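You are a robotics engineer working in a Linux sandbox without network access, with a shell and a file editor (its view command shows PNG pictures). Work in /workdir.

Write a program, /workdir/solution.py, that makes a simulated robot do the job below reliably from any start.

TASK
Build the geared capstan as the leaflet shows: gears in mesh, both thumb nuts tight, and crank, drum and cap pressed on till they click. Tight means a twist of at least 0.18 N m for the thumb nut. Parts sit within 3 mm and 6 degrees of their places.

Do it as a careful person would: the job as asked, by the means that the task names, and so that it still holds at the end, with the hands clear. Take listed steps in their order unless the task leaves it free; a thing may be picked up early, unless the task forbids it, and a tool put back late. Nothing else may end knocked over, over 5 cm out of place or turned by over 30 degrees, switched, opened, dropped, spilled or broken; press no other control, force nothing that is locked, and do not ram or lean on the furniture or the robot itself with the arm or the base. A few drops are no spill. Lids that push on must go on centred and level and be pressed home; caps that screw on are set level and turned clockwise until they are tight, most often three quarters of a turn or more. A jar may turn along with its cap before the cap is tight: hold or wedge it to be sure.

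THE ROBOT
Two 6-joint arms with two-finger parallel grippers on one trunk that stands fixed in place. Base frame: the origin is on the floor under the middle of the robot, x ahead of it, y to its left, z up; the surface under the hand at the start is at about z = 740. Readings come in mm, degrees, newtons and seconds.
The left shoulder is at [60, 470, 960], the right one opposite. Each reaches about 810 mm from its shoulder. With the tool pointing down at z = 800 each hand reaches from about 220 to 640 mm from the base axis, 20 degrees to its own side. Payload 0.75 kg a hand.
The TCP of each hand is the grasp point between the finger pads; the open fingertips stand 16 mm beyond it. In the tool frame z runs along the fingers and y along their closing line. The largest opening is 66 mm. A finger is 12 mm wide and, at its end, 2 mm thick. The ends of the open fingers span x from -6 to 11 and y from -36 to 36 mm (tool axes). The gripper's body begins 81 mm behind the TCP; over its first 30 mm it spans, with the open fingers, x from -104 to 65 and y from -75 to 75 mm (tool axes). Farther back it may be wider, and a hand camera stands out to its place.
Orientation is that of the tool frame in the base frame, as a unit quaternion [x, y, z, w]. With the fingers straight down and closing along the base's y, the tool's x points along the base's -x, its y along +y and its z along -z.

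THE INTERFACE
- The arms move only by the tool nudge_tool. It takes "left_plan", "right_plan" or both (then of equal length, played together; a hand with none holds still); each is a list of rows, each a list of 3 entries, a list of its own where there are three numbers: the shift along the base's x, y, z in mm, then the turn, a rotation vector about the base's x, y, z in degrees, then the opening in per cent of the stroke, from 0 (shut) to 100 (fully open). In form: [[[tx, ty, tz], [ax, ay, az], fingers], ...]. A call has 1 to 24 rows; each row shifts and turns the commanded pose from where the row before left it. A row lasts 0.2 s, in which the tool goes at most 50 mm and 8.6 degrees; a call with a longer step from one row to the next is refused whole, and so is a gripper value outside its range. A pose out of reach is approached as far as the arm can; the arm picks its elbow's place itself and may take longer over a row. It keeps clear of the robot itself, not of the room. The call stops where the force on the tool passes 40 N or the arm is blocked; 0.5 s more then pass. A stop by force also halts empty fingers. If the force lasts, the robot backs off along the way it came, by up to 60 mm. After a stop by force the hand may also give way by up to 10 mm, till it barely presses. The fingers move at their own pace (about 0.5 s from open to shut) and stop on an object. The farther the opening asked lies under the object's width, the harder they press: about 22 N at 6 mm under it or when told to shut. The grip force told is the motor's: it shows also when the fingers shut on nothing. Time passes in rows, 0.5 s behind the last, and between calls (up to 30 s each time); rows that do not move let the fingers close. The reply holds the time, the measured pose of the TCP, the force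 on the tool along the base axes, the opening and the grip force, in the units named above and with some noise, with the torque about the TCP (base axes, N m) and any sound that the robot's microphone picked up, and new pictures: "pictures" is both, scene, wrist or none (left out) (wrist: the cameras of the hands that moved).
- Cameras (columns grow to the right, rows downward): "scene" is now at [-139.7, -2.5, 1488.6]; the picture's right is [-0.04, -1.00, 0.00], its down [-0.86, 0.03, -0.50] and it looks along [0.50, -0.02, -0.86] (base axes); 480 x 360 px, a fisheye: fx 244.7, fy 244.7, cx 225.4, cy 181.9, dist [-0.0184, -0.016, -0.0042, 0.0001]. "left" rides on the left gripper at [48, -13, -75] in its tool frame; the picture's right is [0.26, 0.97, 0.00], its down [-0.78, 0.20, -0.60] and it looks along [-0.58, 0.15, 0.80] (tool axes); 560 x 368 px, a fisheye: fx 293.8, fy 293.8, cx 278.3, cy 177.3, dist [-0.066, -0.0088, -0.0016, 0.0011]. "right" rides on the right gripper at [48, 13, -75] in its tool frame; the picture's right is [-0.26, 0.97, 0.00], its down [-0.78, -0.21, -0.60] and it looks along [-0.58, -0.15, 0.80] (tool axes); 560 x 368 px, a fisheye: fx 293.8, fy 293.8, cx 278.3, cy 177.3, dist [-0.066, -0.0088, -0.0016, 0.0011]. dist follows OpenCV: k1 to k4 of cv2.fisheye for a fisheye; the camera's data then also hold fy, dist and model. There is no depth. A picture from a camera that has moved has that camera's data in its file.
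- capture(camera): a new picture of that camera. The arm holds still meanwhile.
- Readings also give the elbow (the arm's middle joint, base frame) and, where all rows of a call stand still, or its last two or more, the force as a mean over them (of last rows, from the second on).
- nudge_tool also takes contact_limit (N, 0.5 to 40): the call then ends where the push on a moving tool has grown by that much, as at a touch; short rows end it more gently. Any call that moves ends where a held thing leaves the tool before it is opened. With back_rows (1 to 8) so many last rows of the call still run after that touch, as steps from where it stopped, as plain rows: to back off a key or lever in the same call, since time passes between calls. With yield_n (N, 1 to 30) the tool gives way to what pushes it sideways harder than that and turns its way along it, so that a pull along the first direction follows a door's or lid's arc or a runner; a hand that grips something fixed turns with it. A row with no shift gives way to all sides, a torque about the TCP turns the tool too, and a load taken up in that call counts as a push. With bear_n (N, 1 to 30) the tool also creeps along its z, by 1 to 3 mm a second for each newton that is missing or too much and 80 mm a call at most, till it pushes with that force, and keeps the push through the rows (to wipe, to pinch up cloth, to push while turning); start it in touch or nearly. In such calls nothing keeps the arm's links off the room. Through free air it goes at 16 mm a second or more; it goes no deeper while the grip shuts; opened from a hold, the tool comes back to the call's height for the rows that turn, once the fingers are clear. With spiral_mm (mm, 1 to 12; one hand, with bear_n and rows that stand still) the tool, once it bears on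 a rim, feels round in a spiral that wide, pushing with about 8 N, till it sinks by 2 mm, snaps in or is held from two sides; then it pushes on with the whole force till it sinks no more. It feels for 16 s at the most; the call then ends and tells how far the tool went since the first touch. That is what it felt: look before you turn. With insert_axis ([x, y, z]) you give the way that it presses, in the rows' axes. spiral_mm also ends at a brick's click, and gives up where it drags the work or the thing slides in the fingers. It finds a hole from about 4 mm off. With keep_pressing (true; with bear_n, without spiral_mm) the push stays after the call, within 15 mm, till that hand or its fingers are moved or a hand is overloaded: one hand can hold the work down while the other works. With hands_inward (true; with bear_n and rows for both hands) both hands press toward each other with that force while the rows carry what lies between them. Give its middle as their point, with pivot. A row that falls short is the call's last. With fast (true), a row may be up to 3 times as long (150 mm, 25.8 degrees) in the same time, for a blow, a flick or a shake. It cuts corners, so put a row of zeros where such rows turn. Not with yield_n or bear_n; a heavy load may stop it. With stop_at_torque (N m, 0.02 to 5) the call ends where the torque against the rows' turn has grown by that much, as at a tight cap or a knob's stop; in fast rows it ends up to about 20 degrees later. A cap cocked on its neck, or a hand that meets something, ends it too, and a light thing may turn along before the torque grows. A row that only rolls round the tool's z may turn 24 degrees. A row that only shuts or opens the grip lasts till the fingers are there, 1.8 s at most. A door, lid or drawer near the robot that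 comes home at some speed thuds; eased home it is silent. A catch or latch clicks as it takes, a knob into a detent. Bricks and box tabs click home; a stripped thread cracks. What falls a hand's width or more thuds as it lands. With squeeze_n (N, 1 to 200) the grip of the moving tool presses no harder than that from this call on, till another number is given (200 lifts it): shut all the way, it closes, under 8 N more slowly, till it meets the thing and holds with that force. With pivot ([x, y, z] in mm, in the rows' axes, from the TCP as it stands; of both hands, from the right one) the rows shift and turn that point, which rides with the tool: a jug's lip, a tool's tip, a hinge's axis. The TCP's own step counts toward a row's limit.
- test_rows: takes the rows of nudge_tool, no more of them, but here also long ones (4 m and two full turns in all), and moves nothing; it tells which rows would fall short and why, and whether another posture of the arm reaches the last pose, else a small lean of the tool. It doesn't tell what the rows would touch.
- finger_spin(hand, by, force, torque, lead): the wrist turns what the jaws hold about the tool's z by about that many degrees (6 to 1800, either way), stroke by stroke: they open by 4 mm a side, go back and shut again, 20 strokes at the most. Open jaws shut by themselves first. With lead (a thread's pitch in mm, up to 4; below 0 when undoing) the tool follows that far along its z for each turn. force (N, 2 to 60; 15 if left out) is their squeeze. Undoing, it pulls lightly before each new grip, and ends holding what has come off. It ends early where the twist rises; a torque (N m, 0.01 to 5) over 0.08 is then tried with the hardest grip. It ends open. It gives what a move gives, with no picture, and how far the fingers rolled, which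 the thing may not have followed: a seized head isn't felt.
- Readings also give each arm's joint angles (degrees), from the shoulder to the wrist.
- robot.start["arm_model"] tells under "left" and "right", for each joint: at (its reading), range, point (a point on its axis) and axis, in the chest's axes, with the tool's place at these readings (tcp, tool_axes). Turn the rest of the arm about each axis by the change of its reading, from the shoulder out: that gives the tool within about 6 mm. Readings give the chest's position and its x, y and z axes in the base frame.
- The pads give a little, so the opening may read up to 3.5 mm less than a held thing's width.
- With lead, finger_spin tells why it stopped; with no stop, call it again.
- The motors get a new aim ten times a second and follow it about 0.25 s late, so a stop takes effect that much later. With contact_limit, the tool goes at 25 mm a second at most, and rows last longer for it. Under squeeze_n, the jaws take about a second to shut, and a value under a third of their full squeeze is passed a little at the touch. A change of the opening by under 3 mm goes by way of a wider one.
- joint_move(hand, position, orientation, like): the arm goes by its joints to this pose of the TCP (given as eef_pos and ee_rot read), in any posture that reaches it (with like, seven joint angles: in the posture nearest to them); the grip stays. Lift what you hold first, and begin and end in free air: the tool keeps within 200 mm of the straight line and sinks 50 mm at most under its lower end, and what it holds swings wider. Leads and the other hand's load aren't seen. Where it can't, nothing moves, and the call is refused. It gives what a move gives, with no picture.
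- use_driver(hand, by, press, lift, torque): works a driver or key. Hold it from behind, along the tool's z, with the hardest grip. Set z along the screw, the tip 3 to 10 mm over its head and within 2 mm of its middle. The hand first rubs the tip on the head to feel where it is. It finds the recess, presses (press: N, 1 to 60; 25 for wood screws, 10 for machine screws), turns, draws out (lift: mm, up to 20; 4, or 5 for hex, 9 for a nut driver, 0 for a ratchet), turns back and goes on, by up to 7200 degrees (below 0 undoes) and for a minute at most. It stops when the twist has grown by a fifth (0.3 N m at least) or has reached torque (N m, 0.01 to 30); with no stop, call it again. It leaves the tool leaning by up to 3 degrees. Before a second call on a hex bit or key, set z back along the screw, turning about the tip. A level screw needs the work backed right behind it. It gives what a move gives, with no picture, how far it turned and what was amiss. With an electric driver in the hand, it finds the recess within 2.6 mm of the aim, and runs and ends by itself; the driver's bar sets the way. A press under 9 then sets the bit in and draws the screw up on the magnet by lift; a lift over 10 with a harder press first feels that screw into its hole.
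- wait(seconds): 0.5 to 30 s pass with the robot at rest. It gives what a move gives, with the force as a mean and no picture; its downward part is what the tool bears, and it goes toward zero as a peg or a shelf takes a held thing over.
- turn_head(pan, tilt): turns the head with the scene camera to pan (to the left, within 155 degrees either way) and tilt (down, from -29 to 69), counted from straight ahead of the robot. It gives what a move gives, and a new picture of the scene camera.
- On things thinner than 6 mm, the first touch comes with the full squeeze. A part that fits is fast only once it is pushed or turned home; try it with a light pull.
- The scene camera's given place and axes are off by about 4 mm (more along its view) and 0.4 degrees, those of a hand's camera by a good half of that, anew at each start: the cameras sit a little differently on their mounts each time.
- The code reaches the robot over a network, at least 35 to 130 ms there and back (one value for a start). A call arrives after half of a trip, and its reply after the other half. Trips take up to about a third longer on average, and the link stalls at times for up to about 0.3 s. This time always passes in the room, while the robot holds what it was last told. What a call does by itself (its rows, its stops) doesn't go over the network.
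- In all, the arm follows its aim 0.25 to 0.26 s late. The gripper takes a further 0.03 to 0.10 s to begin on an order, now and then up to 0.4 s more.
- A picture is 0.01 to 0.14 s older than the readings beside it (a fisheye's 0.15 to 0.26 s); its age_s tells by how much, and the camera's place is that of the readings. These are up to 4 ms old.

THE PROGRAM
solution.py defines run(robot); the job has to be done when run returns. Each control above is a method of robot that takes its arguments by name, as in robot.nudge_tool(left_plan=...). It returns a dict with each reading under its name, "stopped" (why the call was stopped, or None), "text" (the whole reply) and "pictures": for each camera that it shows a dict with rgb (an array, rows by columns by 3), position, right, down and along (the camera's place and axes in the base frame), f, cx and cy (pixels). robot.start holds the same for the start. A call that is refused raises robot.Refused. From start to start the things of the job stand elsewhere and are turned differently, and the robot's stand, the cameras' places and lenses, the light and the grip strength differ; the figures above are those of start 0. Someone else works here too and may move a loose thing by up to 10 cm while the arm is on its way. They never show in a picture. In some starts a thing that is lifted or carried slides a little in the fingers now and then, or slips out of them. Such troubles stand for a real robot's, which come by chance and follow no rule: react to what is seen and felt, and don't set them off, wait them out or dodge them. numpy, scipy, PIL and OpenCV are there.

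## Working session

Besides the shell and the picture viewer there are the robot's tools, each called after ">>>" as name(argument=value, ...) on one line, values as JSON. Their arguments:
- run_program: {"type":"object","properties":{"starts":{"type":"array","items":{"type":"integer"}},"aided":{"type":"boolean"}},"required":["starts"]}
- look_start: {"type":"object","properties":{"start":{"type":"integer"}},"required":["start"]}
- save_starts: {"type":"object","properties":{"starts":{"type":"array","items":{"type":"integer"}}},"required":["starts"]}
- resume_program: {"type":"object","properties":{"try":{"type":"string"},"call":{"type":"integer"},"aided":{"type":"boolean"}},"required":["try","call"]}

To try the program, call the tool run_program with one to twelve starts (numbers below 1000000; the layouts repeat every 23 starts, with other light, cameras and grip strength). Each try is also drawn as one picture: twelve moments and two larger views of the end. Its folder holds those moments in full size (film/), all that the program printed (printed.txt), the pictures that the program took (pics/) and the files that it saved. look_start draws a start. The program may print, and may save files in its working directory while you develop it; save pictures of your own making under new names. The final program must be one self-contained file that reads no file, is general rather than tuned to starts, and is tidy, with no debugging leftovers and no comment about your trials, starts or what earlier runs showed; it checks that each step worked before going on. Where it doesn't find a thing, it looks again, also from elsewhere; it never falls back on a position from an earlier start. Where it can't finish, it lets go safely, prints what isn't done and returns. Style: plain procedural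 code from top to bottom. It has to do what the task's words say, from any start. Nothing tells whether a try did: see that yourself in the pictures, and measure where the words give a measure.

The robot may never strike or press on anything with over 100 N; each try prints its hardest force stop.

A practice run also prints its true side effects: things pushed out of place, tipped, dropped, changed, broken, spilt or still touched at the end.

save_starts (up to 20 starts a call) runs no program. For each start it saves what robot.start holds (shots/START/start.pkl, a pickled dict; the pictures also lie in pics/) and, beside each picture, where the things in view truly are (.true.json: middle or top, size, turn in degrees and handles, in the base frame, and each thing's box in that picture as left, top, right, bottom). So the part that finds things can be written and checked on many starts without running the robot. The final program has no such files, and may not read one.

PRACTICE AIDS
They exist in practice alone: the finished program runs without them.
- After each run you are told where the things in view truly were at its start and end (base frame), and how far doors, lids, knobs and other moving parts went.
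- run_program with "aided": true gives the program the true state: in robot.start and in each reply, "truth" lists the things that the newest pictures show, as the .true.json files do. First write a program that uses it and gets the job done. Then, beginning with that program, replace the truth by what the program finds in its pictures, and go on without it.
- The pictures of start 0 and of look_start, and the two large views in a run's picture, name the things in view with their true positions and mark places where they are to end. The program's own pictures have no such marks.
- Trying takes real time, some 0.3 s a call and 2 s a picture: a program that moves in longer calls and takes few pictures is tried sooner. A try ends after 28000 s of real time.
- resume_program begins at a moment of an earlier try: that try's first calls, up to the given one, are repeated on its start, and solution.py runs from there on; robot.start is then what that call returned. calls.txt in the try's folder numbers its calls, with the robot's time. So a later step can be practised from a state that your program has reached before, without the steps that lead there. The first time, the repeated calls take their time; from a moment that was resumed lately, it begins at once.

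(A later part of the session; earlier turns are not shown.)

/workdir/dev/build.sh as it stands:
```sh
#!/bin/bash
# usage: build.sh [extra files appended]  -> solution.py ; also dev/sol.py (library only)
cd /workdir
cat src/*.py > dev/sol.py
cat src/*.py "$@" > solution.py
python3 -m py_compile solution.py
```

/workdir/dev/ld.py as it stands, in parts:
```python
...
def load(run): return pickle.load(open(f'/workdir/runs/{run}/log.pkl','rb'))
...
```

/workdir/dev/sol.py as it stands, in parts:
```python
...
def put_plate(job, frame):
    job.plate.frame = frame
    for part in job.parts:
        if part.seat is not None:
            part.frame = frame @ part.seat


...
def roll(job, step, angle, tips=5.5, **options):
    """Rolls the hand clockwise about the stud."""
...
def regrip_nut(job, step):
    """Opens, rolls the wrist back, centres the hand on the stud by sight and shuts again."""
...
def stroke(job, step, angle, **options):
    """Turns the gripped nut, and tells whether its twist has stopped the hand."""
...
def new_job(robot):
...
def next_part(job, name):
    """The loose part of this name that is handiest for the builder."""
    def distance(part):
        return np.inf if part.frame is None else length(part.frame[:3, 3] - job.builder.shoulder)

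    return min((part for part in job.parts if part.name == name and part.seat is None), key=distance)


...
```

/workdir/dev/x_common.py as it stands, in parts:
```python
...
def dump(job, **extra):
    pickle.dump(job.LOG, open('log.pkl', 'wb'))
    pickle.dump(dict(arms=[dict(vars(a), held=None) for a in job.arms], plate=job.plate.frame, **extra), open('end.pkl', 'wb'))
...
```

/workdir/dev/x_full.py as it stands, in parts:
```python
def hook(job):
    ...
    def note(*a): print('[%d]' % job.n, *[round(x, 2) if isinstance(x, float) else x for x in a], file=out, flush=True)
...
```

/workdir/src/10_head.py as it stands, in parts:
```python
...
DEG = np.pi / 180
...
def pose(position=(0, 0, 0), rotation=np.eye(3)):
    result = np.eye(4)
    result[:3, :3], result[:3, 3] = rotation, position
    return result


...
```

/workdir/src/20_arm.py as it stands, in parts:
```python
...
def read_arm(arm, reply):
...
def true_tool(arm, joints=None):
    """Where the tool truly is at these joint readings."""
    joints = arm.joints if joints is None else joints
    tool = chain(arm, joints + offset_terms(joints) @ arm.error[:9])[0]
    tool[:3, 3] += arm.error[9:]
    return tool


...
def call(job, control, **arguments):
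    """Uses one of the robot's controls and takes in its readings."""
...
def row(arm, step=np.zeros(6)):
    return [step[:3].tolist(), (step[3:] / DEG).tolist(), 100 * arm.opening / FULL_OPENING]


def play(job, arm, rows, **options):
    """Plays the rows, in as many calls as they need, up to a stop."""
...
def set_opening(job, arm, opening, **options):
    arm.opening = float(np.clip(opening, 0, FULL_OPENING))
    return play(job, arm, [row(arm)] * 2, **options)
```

```bash
cd /workdir; cut -c1-200 runs/024_start24/notes.txt | grep -v checkpoint | awk '/stroke/{n++; if ($3<1850 && $3>200) next} /\] plate/{m++; if (m%3) next} {print}' | head -120
```

```text
[329] ===== thumb nut 
[333] hover thumb nut 0.87 0.56 [ 2.75 -1.04 -0.66]
[336] at grasp thumb nut 0.58 0.5 [ 0.4   0.38 -0.32] [ 0.46 -1.16  0.08  0.09 -0.26 -0.1 ]
[337] width 25.0
[341] held thumb nut 0.64 [-1.59 -0.31  1.75  0.14  1.07 -4.16]
[343] set down thumb nut [270.3  -29.83 737.91] 0.26 1.5
[349] hover thumb nut 0.76 0.68 [-2.72  1.46 -0.5 ]
[353] at grasp thumb nut 0.68 0.61 [ 0.16 -0.22 -0.51] [ 0.4   0.   -0.48 -0.18  0.02  0.38]
[354] width 25.0
[357] held thumb nut 0.77 [-1.21  0.41  1.9  -0.17  2.07  3.16]
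[360] seek t 635.2 [-0.16 99.88 66.62] F [3.1, -2.9, 5.5] M [0.05, 0.04, -0.14] w 25.0  []
[361] nut down t 637.8 [-0.12 99.15 59.05] F [-0.6, -0.3, 2.5] M [-0.19, -0.37, 0.0] w 24.6  []
[362] stroke 57.78 57.78 [-0.1, -0.1, 0.14] [6.2, -4.9, -5.7] 24.6 [ -0.75 100.38  63.01]  [(-28.0, 808.0)]
[373] plate 1.0 268.52 [-0.18 -0.08 -0.06 -0.05  0.12 -0.08]
[390] plate 1.0 272.18 [-0.26 -0.12  0.19 -0.06 -0.06  0.33]
[415] plate 0.98 272.84 [-0.64  0.37  0.1   0.    0.06  0.39]
[430] stroke 1894.49 183.61 [0.13, 0.2, 0.08] [12.2, -6.6, -6.6] 24.6 [-0.7  99.15 60.27]  [(-68.0, 803.0)]
[433] plate 1.0 272.76 [ 0.15 -0.32  0.24 -0.06 -0.06  0.01]
[440] stroke 2078.48 183.99 [-0.09, -0.15, 0.12] [5.5, -3.8, 0.2] 24.3 [-0.33 99.01 60.94]  [(107.0, 802.0)]
[446] stroke 2178.32 99.83 [0.02, 0.13, -0.32] [2.3, -0.6, 1.3] 24.6 [ 0.25 99.85 59.39] stopped in row 14 (left hand): the torque grew by the amount [(11.0, 802.0)]
[453] stroke 2195.97 17.65 [-0.07, -0.07, -0.24] [2.7, -1.3, 1.3] 24.6 [  0.62 101.25  59.55] stopped in row 4 (left hand): the torque grew by the amount  [(6.0, 802.0)]
[456] plate 1.0 274.0 [-0.31  0.33  0.03  0.01 -0.04  0.08]
[460] stroke 2211.49 15.52 [0.1, 0.11, 0.31] [-6.8, 2.0, -1.2] 24.6 [  0.85 100.85  59.41]  [(6.0, 802.0)]
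[466] stroke 2226.85 15.36 [-0.03, -0.09, 0.23] [-9.6, 5.2, 1.1] 24.6 [-0.77 98.31 60.15]  [(6.0, 802.0)]
[470] on pin thumb nut 0.78 192.55 [ 0.    0.3  -0.96]
[470] ===== thumb nut 853.1
[473] hover thumb nut 0.74 0.69 [ 2.29  1.59 -0.55]
[480] at grasp thumb nut 0.61 0.55 [ 0.4  -0.1  -0.61] [ 1.3  -0.22  0.91  0.2  -0.35 -0.46]
[481] width 25.0
[484] held thumb nut 0.83 [-2.54 -0.39  1.91  0.07 -0.02 -2.56]
[486] set down thumb nut [320.44  -2.27 737.53] 0.08 1.5
[492] hover thumb nut 0.88 0.81 [-3.49 -2.05 -0.64]
[499] at grasp thumb nut 0.49 0.44 [-0.38 -0.15 -0.47] [-0.79  1.64 -2.07 -0.03 -0.1  -0.29]
[500] width 24.3
[503] held thumb nut 0.84 [-1.2   0.45  1.4  -0.35  2.47  4.71]
[503] plate 0.99 286.21 [ 0.58 -0.17 -0.33  0.06 -0.12  0.08]
[506] seek t 913.0 [ -0.8  -99.03  67.96] F [-7.4, 8.4, 4.1] M [-0.15, -0.05, -0.08] w 24.3  []
[507] seek t 915.7 [  -0.4  -100.61   65.09] F [2.9, -3.4, 2.5] M [-0.14, -0.04, -0.03] w 24.3  []
[508] nut down t 918.4 [  -0.   -101.39   59.01] F [6.2, -8.7, 5.0] M [-0.05, -0.1, -0.04] w 24.3  []
[509] stroke 58.18 58.18 [-0.25, 0.0, 0.15] [11.8, -13.3, -6.8] 24.3 [  0.73 -99.31  60.55]  [(159.0, 808.0)]
[529] plate 0.98 537.27 [ 0.16 -0.27  0.19  0.02 -0.05  0.03]
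[550] plate 0.98 535.33 [-0.7   0.28 -0.   -0.07  0.   -0.31]
[573] plate 0.98 525.26 [-0.44  0.13 -0.07 -0.08  0.05 -0.34]
[583] stroke 1895.38 183.82 [-0.09, 0.08, 0.16] [8.6, -9.3, -0.6] 25.0 [   0.39 -100.06   60.75]  [(130.0, 803.0)]
[591] stroke 2079.62 184.24 [0.37, 0.13, 0.1] [11.6, -14.6, 0.5] 25.0 [  0.54 -99.53  60.98]  [(-55.0, 802.0)]
[594] plate 0.98 527.48 [ 0.15  0.18 -0.01  0.04 -0.01 -0.07]
[597] stroke 2186.77 107.15 [0.08, 0.15, -0.29] [2.7, -2.9, 1.5] 24.6 [   0.91 -100.62   60.25] stopped in row 16 (left hand): the torque grew by the amount [(-165.0, 802.0)]
[604] stroke 2209.01 22.24 [0.09, 0.13, -0.2] [2.0, -2.0, 0.7] 24.6 [   0.43 -100.22   59.99] stopped in row 4 (left hand): the torque grew by the amount  [(-167.0, 802.0)]
[612] stroke 2224.74 15.73 [-0.2, -0.07, 0.2] [-11.2, 13.5, 0.3] 24.6 [  1.29 -98.59  60.69]  [(-167.0, 802.0)]
[615] plate 0.98 536.98 [-0.57  0.07  0.23  0.03 -0.02 -0.3 ]
[618] stroke 2240.36 15.62 [-0.13, -0.08, 0.18] [-11.8, 14.3, 1.8] 24.6 [  1.21 -99.75  61.73]  [(-167.0, 802.0)]
[622] on pin thumb nut 0.77 191.37 [ 0.7   0.33 -1.19]
[622] ===== crank 1129.0
[625] hover crank 0.96 0.57 [1.74 1.49 0.37]
[628] at grasp crank 0.91 0.63 [0.42 0.15 0.19] [ 0.62  0.19 -0.1  -0.3   0.14 -0.44]
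[629] width 38.7
[632] held crank 0.92 [ 0.81  0.1   0.24 -0.09  0.14 -0.91]
[634] set down crank [302.01 -12.48 739.56] 0.35 1.5
[640] hover crank 0.95 0.87 [-1.39 -0.    0.05]
[643] at grasp crank 0.92 0.78 [ 0.05 -0.28 -0.06] [ 0.2  -0.88  0.42 -0.18 -0.02 -0.17]
[644] width 38.7
[647] held crank 0.93 [-0.25 -0.08  0.13 -0.14  0.44  3.32]
[649] seek t 1183.2 [-0.47 53.84 60.09] F [1.9, -0.5, 3.6] M [0.04, 0.11, 0.08] w 38.7  []
[650] press t 1185.9 [-0.11 53.71 57.41] F [3.0, -1.6, 7.6] M [-0.13, -0.3, 0.14] w 38.7  ['heard: snap']
[654] plate 0.99 502.97 [-0.01 -1.33 -0.02  0.12 -0.12  0.02]
[654] on pin crank 0.96 372.21 [0.1  0.84 0.11]
[654] ===== drum 1190.5
[656] hover drum 0.87 0.84 [ 0.72 -1.43 -0.59]
[663] at grasp drum 0.81 0.77 [-0.21 -0.17 -0.6 ] [ 1.02 -1.34 -0.46 -0.37 -0.26  0.25]
[664] width 32.6
[667] held drum 0.76 [ 0.11 -0.38  0.12 -0.27  0.11 -0.79]
[669] set down drum [548.03 238.97 739.54] 0.23 1.5
[674] hover drum 0.91 0.88 [ 0.73  0.07 -0.56]
[680] at grasp drum 0.94 0.92 [-0.24 -0.16 -0.93] [-1.28  0.76 -0.54 -0.18  0.29  0.18]
[681] width 32.3
[685] held drum 0.73 [-0.22 -0.13  0.02  0.13 -0.05 -0.15]
[689] seek t 1241.1 [ -0.37 -53.11  59.77] F [1.8, -2.0, 2.4] M [0.08, 0.08, 0.1] w 32.3  []
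[690] press t 1243.8 [  0.08 -52.73  57.57] F [-3.4, 3.9, 7.0] M [-0.26, -0.32, 0.07] w 32.3  ['heard: snap']
[694] on pin drum 0.88 410.5 [0.23 0.04 0.84]
[694] ===== cap 1248.2
[698] hover cap 0.68 0.61 [-0.52  2.06 -0.38]
[705] at grasp cap 0.38 0.34 [0.63 0.04 0.06] [-0.06  1.77  1.61  0.75 -0.07 -0.16]
[706] width 21.1
[709] held cap 0.74 [-2.41 -0.06 -2.83  0.01 -1.75 -0.35]
[711] set down cap [310.3  -10.97 739.66] 0.12 1.5
[717] hover cap 0.56 0.47 [-3.12  2.63  0.14]
[721] at grasp cap 0.73 0.66 [ 1.4  -3.21 -0.  ] [ 0.74  0.66 -0.66  0.53 -0.07  0.16]
[724] at grasp cap 0.77 0.69 [-0.09 -0.17 -0.16] [-0.62 -0.42  0.39 -0.11  0.18  0.17]
[725] width 21.1
[728] held cap 0.9 [-0.52  0.    0.71 -0.02 -0.06 -0.02]
[728] plate 1.0 241.48 [-0.57 -0.14 -0.09 -0.05  0.04 -0.13]
[732] seek t 1312.0 [ -0.67 -53.46  98.52] F [2.0, -2.8, 3.2] M [0.14, 0.05, 0.06] w 21.1  []
[733] press t 1314.6 [ -1.29 -52.48  96.59] F [-2.2, 2.0, 7.0] M [-0.08, -0.15, 0.06] w 21.1  []
[734] press t 1317.2 [  0.16 -51.94  95.09] F [7.9, -8.9, 12.3] M [0.06, -0.07, 0.03] w 21.1  ['heard: snap']
[738] on pin cap 0.8 158.47 [ 0.26 -0.01  1.75]
```

```bash
cd /workdir; cat > dev/x_tq.py <<'E'
def run(robot):
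    job = new_job(robot)
    vars(job).update(pickle.load(open('/workdir/runs/024_start24/state_470.pkl', 'rb')))
    for arm in job.arms: read_arm(arm, robot.start)
    hook(job); job.n = 618; arm = job.builder; arm.opening = 0; arm.lag = np.zeros(6)
    step = Record(name='thumb nut', y=-100 * job.crank_end, tip=69.5, seat=55, clicks=0, turned=2240 * DEG)
    nut = next_part(job, 'thumb nut'); nut.seat = pose((0, step.y, 55)); put_plate(job, job.plate.frame)
    try:
        for th in (0.16, 0.18, 0.2, 0.22, 0.24, 0.26, 0.18, 0.2, 0.22, 0.24):
            regrip_nut(job, step); job.note('TH', th); stroke(job, step, 24 * DEG, stop_at_torque=th)
        for k in range(2):
            regrip_nut(job, step); job.note('TH fast'); stroke(job, step, 24 * DEG, fast=True)
        for k in range(2):
            regrip_nut(job, step); job.note('TH roll rows')
            r = play(job, arm, [row(arm, np.r_[0, 0, 0, true_tool(arm)[:3, 2] * 23 * DEG])] * 1); stroke(job, step, 0.1 * DEG)
        set_opening(job, arm, 50)
        for th in (0.02, 0.03, 0.04, 0.06, 0.08, 0.1):
            roll(job, step, -95 * DEG - arm.joints[5], fast=True); job.note('TH air', th); stroke(job, step, 24 * DEG, stop_at_torque=th)
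        regrip_nut(job, step)
        r = call(job, 'finger_spin', hand='left', by=30, force=25, torque=0.25, lead=1); job.note('SPIN', r['text'][:200], [l for l in r['text'].split('\n') if not l.startswith(('left_', 'right_', 'chest', 'head'))], [(t['yaw'], t['centre'][2]) for t in r.get('truth') or [] if t['name'] == 'thumb nut'])
    except Trouble as e: job.note('TROUBLE', e)
    finally: dump(job)
E
dev/build.sh dev/x_common.py dev/x_full.py dev/x_tq.py
```

```text
(no output)
```

>>> resume_program(try="024_start24", call=618, aided=true)

```text
start 24: the program ran to its end; ended at 1276 s after 135 calls; force stops 0; side effects: none; picture: runs/025_start24/film.png
truly, at the start (base frame, mm): drive pinion middle [469.0, 331.0, 766.0], turned -40.0 degrees; double gear middle [674.0, 385.0, 750.0], turned 44.0 degrees; double gear middle [635.0, -294.0, 750.0], turned -172.0 degrees; output gear middle [525.0, -264.0, 755.0], turned -122.0 degrees; short spacer middle [294.0, 251.0, 745.0], turned -142.0 degrees; long spacer middle [352.0, 81.0, 751.0], turned -167.0 degrees; bridge pillar middle [319.0, 359.0, 757.0], turned -46.0 degrees; bridge pillar middle [585.0, 211.0, 757.0], turned -158.0 degrees; bridge bar middle [288.0, 84.0, 744.0], turned -95.0 degrees; thumb nut middle [253.0, -188.0, 747.0], turned -63.0 degrees; thumb nut middle [537.0, -133.0, 747.0], turned -94.0 degrees; hand crank middle [464.0, -115.0, 754.0], turned -147.0 degrees; capstan drum middle [593.0, 74.0, 763.0], turned 38.0 degrees; drum cap middle [553.0, -57.0, 748.0], turned -59.0 degrees; capstan bedplate middle [445.0, 100.0, 775.0], turned -90.0 degrees; launch motor middle [270.0, -361.0, 750.0], turned -96.0 degrees
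truly, at the end (base frame, mm): drive pinion middle [430.0, 176.0, 778.0], turned -175.0 degrees; double gear middle [422.0, 141.0, 762.0], turned -64.0 degrees; double gear middle [415.0, 106.0, 773.0], turned 146.0 degrees; output gear middle [407.0, 71.0, 789.0], turned 179.0 degrees; bridge pillar middle [396.0, 26.0, 769.0], turned 78.0 degrees; bridge bar middle [418.0, 124.0, 790.0], turned -103.0 degrees; thumb nut middle [440.0, 221.0, 802.0], turned 2.0 degrees; thumb nut middle [397.0, 26.0, 802.0], turned 119.0 degrees; hand crank middle [464.0, -115.0, 754.0], turned -147.0 degrees; drum cap middle [553.0, -57.0, 748.0], turned -59.0 degrees; capstan bedplate middle [419.0, 123.0, 775.0], turned -103.0 degrees; steering servo middle [265.0, -450.0, 753.0], turned -82.0 degrees; launch motor middle [270.0, -361.0, 750.0], turned -96.0 degrees; trim weight middle [345.0, -465.0, 748.0], turned -95.0 degrees; launch battery middle [345.0, -370.0, 750.0], turned -86.0 degrees; deck bollard middle [440.0, -450.0, 750.0], turned -90.0 degrees
```

```bash
cd /workdir; cut -c1-600 runs/025_start24/notes.txt | grep -v '\] plate' | sed 's/stopped in row/STOP/; s/(left hand): the torque grew by the amount//'; head -5 runs/024_start24/calls.txt
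```

```text
[627] TH 0.16
[628] stroke 2263.69 23.69 [0.04, 0.17, -0.06] [2.4, -2.8, -0.1] 24.3 [   1.51 -101.31   63.32] STOP 4   [(129.0, 802.0)]
[635] TH 0.18
[636] stroke 2266.17 2.48 [-0.05, -0.02, -0.23] [1.8, -2.7, 1.5] 25.0 [  0.54 -99.59  60.93] STOP 3   [(129.0, 802.0)]
[645] TH 0.2
[646] stroke 2289.76 23.59 [-0.13, -0.08, 0.28] [-4.4, 3.0, 4.0] 24.6 [   2.23 -100.11   62.43]  [(129.0, 802.0)]
[655] TH 0.22
[656] stroke 2313.52 23.76 [0.21, 0.16, 0.31] [-0.5, -0.6, 2.5] 24.6 [  2.51 -99.68  59.45]  [(128.0, 802.0)]
[662] TH 0.24
[663] stroke 2337.2 23.67 [0.02, 0.16, 0.26] [-5.1, 6.1, 0.1] 24.6 [   0.65 -100.34   60.53]  [(128.0, 802.0)]
[667] TH 0.26
[668] stroke 2360.49 23.29 [0.07, 0.0, 0.21] [-10.2, 12.1, 1.5] 24.6 [  -0.32 -100.45   60.59]  [(126.0, 802.0)]
[674] TH 0.18
[675] stroke 2383.69 23.2 [0.12, 0.1, 0.27] [-4.9, 6.5, 0.2] 24.6 [  1.82 -98.08  58.78]  [(124.0, 802.0)]
[684] TH 0.2
[685] stroke 2387.42 3.73 [0.13, 0.1, -0.21] [9.7, -11.4, 3.0] 24.6 [ -1.58 -97.32  56.99] STOP 3   [(123.0, 802.0)]
[694] TH 0.22
[695] stroke 2391.63 4.21 [0.18, 0.13, -0.15] [10.0, -12.2, 4.3] 24.6 [  2.2  -98.3   60.93] STOP 3   [(123.0, 802.0)]
[701] TH 0.24
[702] stroke 2398.06 6.43 [-0.13, 0.01, -0.19] [2.4, -1.9, 1.4] 25.0 [  0.47 -99.8   61.63] STOP 3   [(123.0, 802.0)]
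[711] TH fast
[712] stroke 2421.42 23.36 [-0.2, -0.13, 0.15] [-11.2, 14.7, 0.7] 25.0 [  2.23 -98.5   61.46]  [(122.0, 802.0)]
[718] TH fast
[719] stroke 2444.89 23.47 [-0.1, -0.06, 0.16] [-9.9, 13.4, -0.2] 25.0 [   0.51 -100.54   60.48]  [(122.0, 802.0)]
[724] TH roll rows
[726] stroke 2445.43 0.54 [-0.09, -0.16, 0.17] [-10.6, 13.7, 3.2] 25.0 [ -0.57 -99.51  61.87]  [(122.0, 802.0)]
[731] TH roll rows
[733] stroke 2446.74 1.31 [-0.19, -0.11, 0.13] [-12.0, 17.3, 3.5] 25.0 [ -1.07 -98.63  61.85]  [(120.0, 802.0)]
[735] TH air 0.02
[736] stroke 2471.62 24.88 [0.06, 0.15, 0.09] [3.2, -3.5, 1.3] 49.9 [  2.25 -98.7   61.78]  [(120.0, 802.0)]
[737] TH air 0.03
[738] stroke 2496.69 25.07 [0.05, 0.11, 0.16] [4.6, -6.1, 2.2] 49.9 [   1.33 -100.43   60.89]  [(120.0, 802.0)]
[739] TH air 0.04
[740] stroke 2521.74 25.05 [-0.11, -0.03, 0.12] [-11.0, 13.9, 2.2] 49.9 [  0.72 -98.49  61.44]  [(120.0, 802.0)]
[741] TH air 0.06
[742] stroke 2546.47 24.73 [0.06, 0.11, 0.15] [-4.8, 6.4, 0.7] 49.9 [ -0.34 -98.65  61.14]  [(120.0, 802.0)]
[743] TH air 0.08
[744] stroke 2571.34 24.87 [-0.04, -0.12, 0.08] [-2.7, 3.2, 1.1] 49.9 [   0.62 -100.39   61.87]  [(120.0, 802.0)]
[745] TH air 0.1
[746] stroke 2596.2 24.87 [0.03, 0.0, 0.08] [-1.7, 1.6, 1.2] 49.9 [  -0.04 -100.19   61.26]  [(120.0, 802.0)]
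[753] SPIN clock: 1276.2
left_eef_pos: [406.2, 34.0, 818.2]
left_ee_rot: [-0.106, 0.994, 0.014, -0.013]
left_wrist_force: [7.1, -9.9, -3.2]
left_mean force: [7.82, -10.51, -3.38]
left_moment: [-0.04, -0.11, 0.08 ['clock: 1276.2', 'fingers rolled: 30.0', 'strokes: 1'] [(2.0, 802.0), (119.0, 802.0)]
1 2.0 s nudge_tool
2 4.8 s nudge_tool
3 6.0 s turn_head
4 10.3 s nudge_tool
5 11.2 s nudge_tool
```

```bash
cd /workdir; ls; ls src dev runs; wc -l src/*.py; cat dev/build.sh; cat dev/res.sh
```

```text
__pycache__
dev
pics
runs
shots
solution.py
src
start0
dev:
a.py
ba1.pkl
ba1.py
build.sh
cam.py
cap1.py
cap2.py
cap3.py
col0.py
cover.py
dv.py
edge0.py
exp1.py
exp2.py
exp3.py
exp4.py
exp5.py
explib.py
fing.pkl
fing0.py
fing1.py
fing2.py
fing3.py
fric.py
fric2.py
fric3.py
fric4.py
hid1.py
id0.py
id1.py
id2.py
id3.py
kin.py
lay.py
ld.py
lf0.py
lf1.py
mont.py
moved.py
notes.txt
pj.py
play.py
plot.py
prof0.py
prof1.py
prof2.py
recal.py
res.sh
sc0.py
seat1.py
show.py
sol.py
src_023
st0.py
t1.py
t2.py
t3.py
tb0.py
tools_layout.py
v.png
v2.png
x_close.py
x_common.py
x_full.py
x_ins.py
x_j.py
x_survey.py
x_sv.py
x_tq.py

runs:
002_start1
004_start0
005_start9
006_start10
006_start13
006_start8
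007_start9
008_start6
009_start0
009_start6
010_start2
010_start9
011_start2
011_start9
012_start0
013_start0
014_start0
015_start0
016_start0
017_start0
018_start0
019_start0
020_start0
021_start0
022_start23
022_start24
022_start25
022_start26
022_start27
022_start28
022_start29
022_start30
022_start31
022_start32
022_start33
022_start34
023_start24
023_start26
023_start29
023_start34
024_start24
025_start24

src:
10_head.py
20_arm.py
30_shapes.py
40_sight.py
42_colour.py
45_travel.py
47_scene.py
50_calibrate.py
60_measure.py
65_survey.py
70_handling.py
75_plate.py
80_build.py
90_main.py
  105 src/10_head.py
  223 src/20_arm.py
   97 src/30_shapes.py
  227 src/40_sight.py
   60 src/42_colour.py
  109 src/45_travel.py
   83 src/47_scene.py
  122 src/50_calibrate.py
  158 src/60_measure.py
  176 src/65_survey.py
  215 src/70_handling.py
  103 src/75_plate.py
  193 src/80_build.py
   97 src/90_main.py
 1968 total
#!/bin/bash
# usage: build.sh [extra files appended]  -> solution.py ; also dev/sol.py (library only)
cd /workdir
cat src/*.py > dev/sol.py
cat src/*.py "$@" > solution.py
python3 -m py_compile solution.py
#!/bin/bash
# usage: res.sh run call [LAST]
cd /workdir; dev/build.sh dev/x_common.py dev/x_full.py
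echo "RESUME='/workdir/runs/$1/state_$2.pkl'; LAST=${3:-99}" >> solution.py
```

```bash
cd /workdir; cat src/80_build.py src/90_main.py
```

```text
# ---------------------------------------------------------------- building

# The leaflet's steps: the part, its pin's y towards the crank end, the pin's tip and the seat.
STEPS = [("short spacer", -18, 52.3, 12), ("long spacer", -54, 47.3, 12),
         ("pinion", 54, 47.3, 12), ("blue gear", 18, 52.3, 12),
         ("yellow gear", -18, 52.3, 23), ("output gear", -54, 47.3, 34),
         ("pillar", 100, 69.5, 12), ("pillar", -100, 69.5, 12), ("bridge bar", 0, 69.5, 46),
         ("thumb nut", 100, 69.5, 55), ("thumb nut", -100, 69.5, 55),
         ("crank", 54, 64.8, 57), ("drum", -54, 64.8, 57), ("cap", -54, 103, 96)]
PRESSED = "crank", "drum", "cap"
ALONG_PINS = -90 * DEG  # the hand's heading on the plate, its fingers across the row of pins
THREAD, PITCH = 6.0, 1.0
FULL_THREAD = THREAD / PITCH * 2 * np.pi


def over_pin(job, step, height):
    """The tool pose that holds the builder's part on its pin's line."""
    arm, foot = job.builder, np.array([0, step.y, height])
    tool = holding_at(arm, foot, ALONG_PINS)
    if step.name == "bridge bar":
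        tool = pose(foot, turn(-wrapped(yaw_of(tool @ arm.grip), np.pi) * UP)) @ pose(-foot) @ tool
    return job.plate.frame @ tool


def held_foot(job, step):
    """Where the held part's foot is from the foot of its pin."""
    return on_plate(job, job.builder.held.frame)[:3, 3] - [0, step.y, 0]


def line_up(job, step):
    """Measures the held part and the plate in one picture, and brings the part over its pin."""
    arm = job.builder
    travel(job, arm, over_pin(job, step, step.tip + 22))
    view = look(job, arm)
    check_grip(job, view)
    measure_plate(job, view)
    goal = over_pin(job, step, step.tip + 2.5)
    move(job, arm, goal, 5)
    settle(job, arm, goal, arm.grip[:3, 3], (1, 1.5, 0.4 if step.name == "bridge bar" else 0.9))


def seek_pin(job, step):
    """Feels for the pin with the held part, bearing lightly, until the part has sunk on it."""
    arm, goal = job.builder, over_pin(job, step, step.tip - 0.5)
    aside, force = np.zeros(2), 3.5
    across = unit(np.cross(UP, goal[:3, 3] - arm.shoulder))[:2]
    for index, offset in enumerate((0, 0, 0, 0, 1.2, 1.2, -1.2, -1.2, 2.4, 2.4, -2.4, -2.4)):
        r = bear(job, arm, goal, force, aside + 2 * offset * across, rock=min(2.5 * index, 3 + abs(offset)))
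        height = held_foot(job, step)[2]
        tell(job, arm, r, "seek")
        if height < step.tip - 2.5 or job.clicks > step.clicks:
            return
        force = min(force + 1, 6)
        if height > step.tip - 1:
            aside += 0.7 * ((goal @ arm.grip)[:2, 3] + offset * across - arm.held.frame[:2, 3])
    raise Trouble(f"the {step.name} does not find its pin")


def slide_down(job, step):
    """Guides the held part down its pin, rocking and twisting it where it sticks."""
    arm, foot, stuck = job.builder, held_foot(job, step), 0
    start = nudged(over_pin(job, step, 0), np.r_[job.plate.frame[:3, :2] @ foot[:2], 0, 0, 0])
    height = foot[2]
    while height > step.seat + 1 and stuck < (6 if height > step.seat + 3 else 1):
        aim = max(height - (2 if stuck else 9), step.seat)
        r = bear(job, arm, raised(start, aim), 3 + stuck, rock=2.0 * (stuck > 0), twist=4 * DEG * stuck)
        tell(job, arm, r, "slide")
        before, height = height, held_foot(job, step)[2]
        stuck = stuck + 1 if before - height < 1.5 else 0
    if height > step.seat + 3:
        raise Trouble(f"the {step.name} does not go down to its seat")


def press_home(job, step):
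    """Presses the held part harder and harder until it has clicked."""
    arm = job.builder
    for force in (6, 8, 11, 14):
        if length(held_foot(job, step)[:2]) > 5:
            break
        r = bear(job, arm, raised(true_tool(arm), -0.5), force, rock=1.5 * (job.clicks == step.clicks))
        tell(job, arm, r, "press")
        if job.clicks > step.clicks:
            return
    raise Trouble(f"the {step.name} does not click")


def around_nut(job, step, heading, tips):
    """The tool pose with the nut between the pads and the fingertips this far above its foot."""
    axes = tool_axes(heading)
    foot = step.seat + THREAD * max(1 - step.turned / FULL_THREAD, 0)
    return job.plate.frame @ pose([0, step.y, foot + tips] - axes @ [PAD_X, 0, 16], axes)


def roll(job, step, angle, tips=5.5, **options):
    """Rolls the hand clockwise about the stud."""
    arm, stride = job.builder, (24 if options.get("fast") else 8) * DEG
    angles = np.linspace(0, angle, int(np.ceil(abs(angle) / stride - 1e-6)) + 1)[1:]
    headings = heading_of(on_plate(job, true_tool(arm))) - angles
    path = [readings_for(arm, around_nut(job, step, heading, tips)) for heading in headings]
    return steer(job, arm, path, touching=True, **options)


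def regrip_nut(job, step):
    """Opens, rolls the wrist back, centres the hand on the stud by sight and shuts again."""
    arm = job.builder
    set_opening(job, arm, 50)
    roll(job, step, -95 * DEG - arm.joints[5], fast=True)
    measure_plate(job, look(job, arm))
    goal = around_nut(job, step, heading_of(on_plate(job, true_tool(arm))), 5.5)
    settle(job, arm, goal, (PAD_X, 0, 10), (1, 1.5, 1.5), 5)
    set_opening(job, arm, 0)
    if abs(arm.width + 1 - GRIPS[step.name][0]) > 3:
        raise Trouble("the fingers have missed the thumb nut")


def stroke(job, step, angle, **options):
    """Turns the gripped nut, and tells whether its twist has stopped the hand."""
    arm = job.builder
    before = arm.joints[5]
    reply = roll(job, step, angle, **options)
    step.turned += arm.joints[5] - before
    job.note("stroke", step.turned / DEG, (arm.joints[5] - before) / DEG, reply["left_moment"], reply["left_wrist_force"], arm.width, carry(inverse(job.plate.frame) @ true_tool(arm), [PAD_X, 0, 16]), (reply["stopped"] or "")[:60], [(t['yaw'], t['centre'][2]) for t in reply.get('truth') or [] if t['name'] == 'thumb nut' and length(t['centre'][:2] - true_tool(arm)[:2, 3]) < 30])
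    return bool(reply["stopped"])


def screw_down(job, step):
    """Turns the nut down its stud until its twist has stopped two strokes, then nips it up."""
    arm, nut, stops = job.builder, job.builder.held, 0
    for force in (4, 5, 6):
        if held_foot(job, step)[2] > step.seat + THREAD + 1:
            r = bear(job, arm, over_pin(job, step, step.seat + THREAD), force, rock=2)
            tell(job, arm, r, "nut down")
    arm.held, nut.seat = None, pose((0, step.y, step.seat + THREAD / 2))
    if not step.turned:
        stroke(job, step, 60 * DEG, tips=2, stop_at_torque=0.17)
    for _ in range(26):
        regrip_nut(job, step)
        left = FULL_THREAD - step.turned
        stopped = stroke(job, step, np.clip(left + 45 * DEG, 24 * DEG, 184 * DEG),
                         stop_at_torque=0.17 if left > 184 * DEG else 0.14)
        stops = stops + 1 if stopped and step.turned > FULL_THREAD - 90 * DEG else 0
        if stops == 2:
            break
    else:
        raise Trouble("the thumb nut does not get tight")
    for _ in range(2):
        regrip_nut(job, step)
        stroke(job, step, 16 * DEG)


def look_at_pin(job, part, step):
    """Looks from above whether the part is on its pin, and notes how it sits there."""
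    arm = job.builder
    seated = Record(name=part.name, frame=job.plate.frame @ pose((0, step.y, step.seat)))
    goal = above(arm, grasp_pose(seated, yaw_of(job.plate.frame) + ALONG_PINS, 0))
    if length(step_between(goal, true_tool(arm))[:3]) > 15:
        arm.opening = opening_for(part)
        travel(job, arm, goal)
    view = look(job, arm)
    measure_plate(job, view)
    part.seat = measure_on_pin(job, view, part, step)
    if part.seat is not None:
        part.seat = pose((0, step.y, part.seat[2, 3]), turn(yaw_of(part.seat) * UP))
        put_plate(job, job.plate.frame)
    return part.seat is not None


def mount(job, part, step):
    """Puts a part on its pin unless it is on it, drives it home, lets go and checks it."""
    arm = job.builder
    if part.seat is None:
        pick_up(job, arm, part)
        line_up(job, step)
        seek_pin(job, step)
    else:
        set_opening(job, arm, opening_for(part))
        close_on(job, arm, part, grasp_for(job, arm, part, near=true_tool(arm)))
        part.seat = None
    if part.name == "thumb nut":
        screw_down(job, step)
    elif part.name in PRESSED:
        press_home(job, step)
    else:
        slide_down(job, step)
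    part.seat = pose((0, step.y, step.seat), turn(yaw_of(on_plate(job, part.frame)) * UP))
    let_go(job, arm)
    if not look_at_pin(job, part, step):
        raise lost(part, "is not seen on its pin")
    if part.seat[2, 3] > step.seat + 3.5:
        raise Trouble(f"the {part.name} sits too high")
    part.seat[2, 3] = step.seat


# ---------------------------------------------------------------- the job

def new_job(robot):
    plate, leaflet, *parts = things = [
        Record(name=name, frame=None, seat=None, last_place=None)
        for name in ("bedplate", "leaflet", *(step[0] for step in STEPS))]
    arms = [new_arm(name, robot.start) for name in ("left", "right")]
    return Record(robot=robot, arms=arms, builder=arms[0], plate=plate, leaflet=leaflet, parts=parts,
                  things=things, clutter=np.zeros(GRID.shape[:2]), clicks=0, surveyed=False)


def free_hands(job):
    """Lifts both hands off whatever they touch, and puts down what they hold."""
    for arm in job.arms:
        if not arm.held and arm.opening < 1:
            set_opening(job, arm, max(arm.width + 13, 45))
        if true_tool(arm)[2, 3] < TABLE + 130:
            move(job, arm, above(arm, true_tool(arm), 60), 8, touching=True)
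    for arm in job.arms:
        if arm.held:
            set_down(job, arm)


def persist(job, work, *arguments):
    """Does a piece of work, and begins it anew with free hands where something goes amiss."""
    for attempt in range(7):
        try:
            if attempt:
                free_hands(job)
            return work(job, attempt > 0, *arguments)
        except Trouble as trouble:
            print(f"Setback: {trouble}.")
            job.note("SETBACK", trouble)
            last = trouble
    raise last


def get_ready(job, again):
    """Finds the plate, calibrates the arms on it, finds the parts and draws the plate into reach."""
    if not job.surveyed:
        for arm in job.arms:
            move(job, arm, rest_pose(arm), 35)
        read_scene(job)
        views = calibrate(job)
        study_fixtures(job, views)
        survey(job, job.plate.frame[:3, 3], 490, [sort_colours(job, view) for view in views])
        job.surveyed = True
        job.mark()
    elif again:
        find_plate(job)
    draw_plate_near(job)


def next_part(job, name):
    """The loose part of this name that is handiest for the builder."""
    def distance(part):
        return np.inf if part.frame is None else length(part.frame[:3, 3] - job.builder.shoulder)

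    return min((part for part in job.parts if part.name == name and part.seat is None), key=distance)


def do_step(job, again, part, step):
    """Fetches a part and mounts it; after a setback, looks first where things have got to."""
    if again:
        find_plate(job)
        place = part.last_place if part.frame is None else part.frame[:3, 3]
        pin = carry(job.plate.frame, [0, step.y, 0])
        if place is not None and length((place - pin)[:2]) < 40:
            if not look_at_pin(job, part, step):
                part.last_place, part.frame = place, None
    if part.seat is None:
        if part.frame is None:
            find(job, part)
        bring(job, part)
    mount(job, part, step)


def run(robot):
    job, to_do = new_job(robot), list(STEPS)
    try:
        persist(job, get_ready)
        while to_do:
            name, y, tip, seat = to_do[0]
            step = Record(name=name, y=job.crank_end * y, tip=tip, seat=seat, clicks=job.clicks, turned=0.0)
            persist(job, do_step, next_part(job, name), step)
            to_do.pop(0)
        print("The capstan is built.")
    except Trouble as trouble:
        print(f"Giving up: {trouble}. Not fitted: {', '.join(step[0] for step in to_do)}.")
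    try:
        free_hands(job)
        for arm in job.arms:
            park(job, arm)
    except Trouble as trouble:
        print(f"The hands could not be drawn back: {trouble}.")
```

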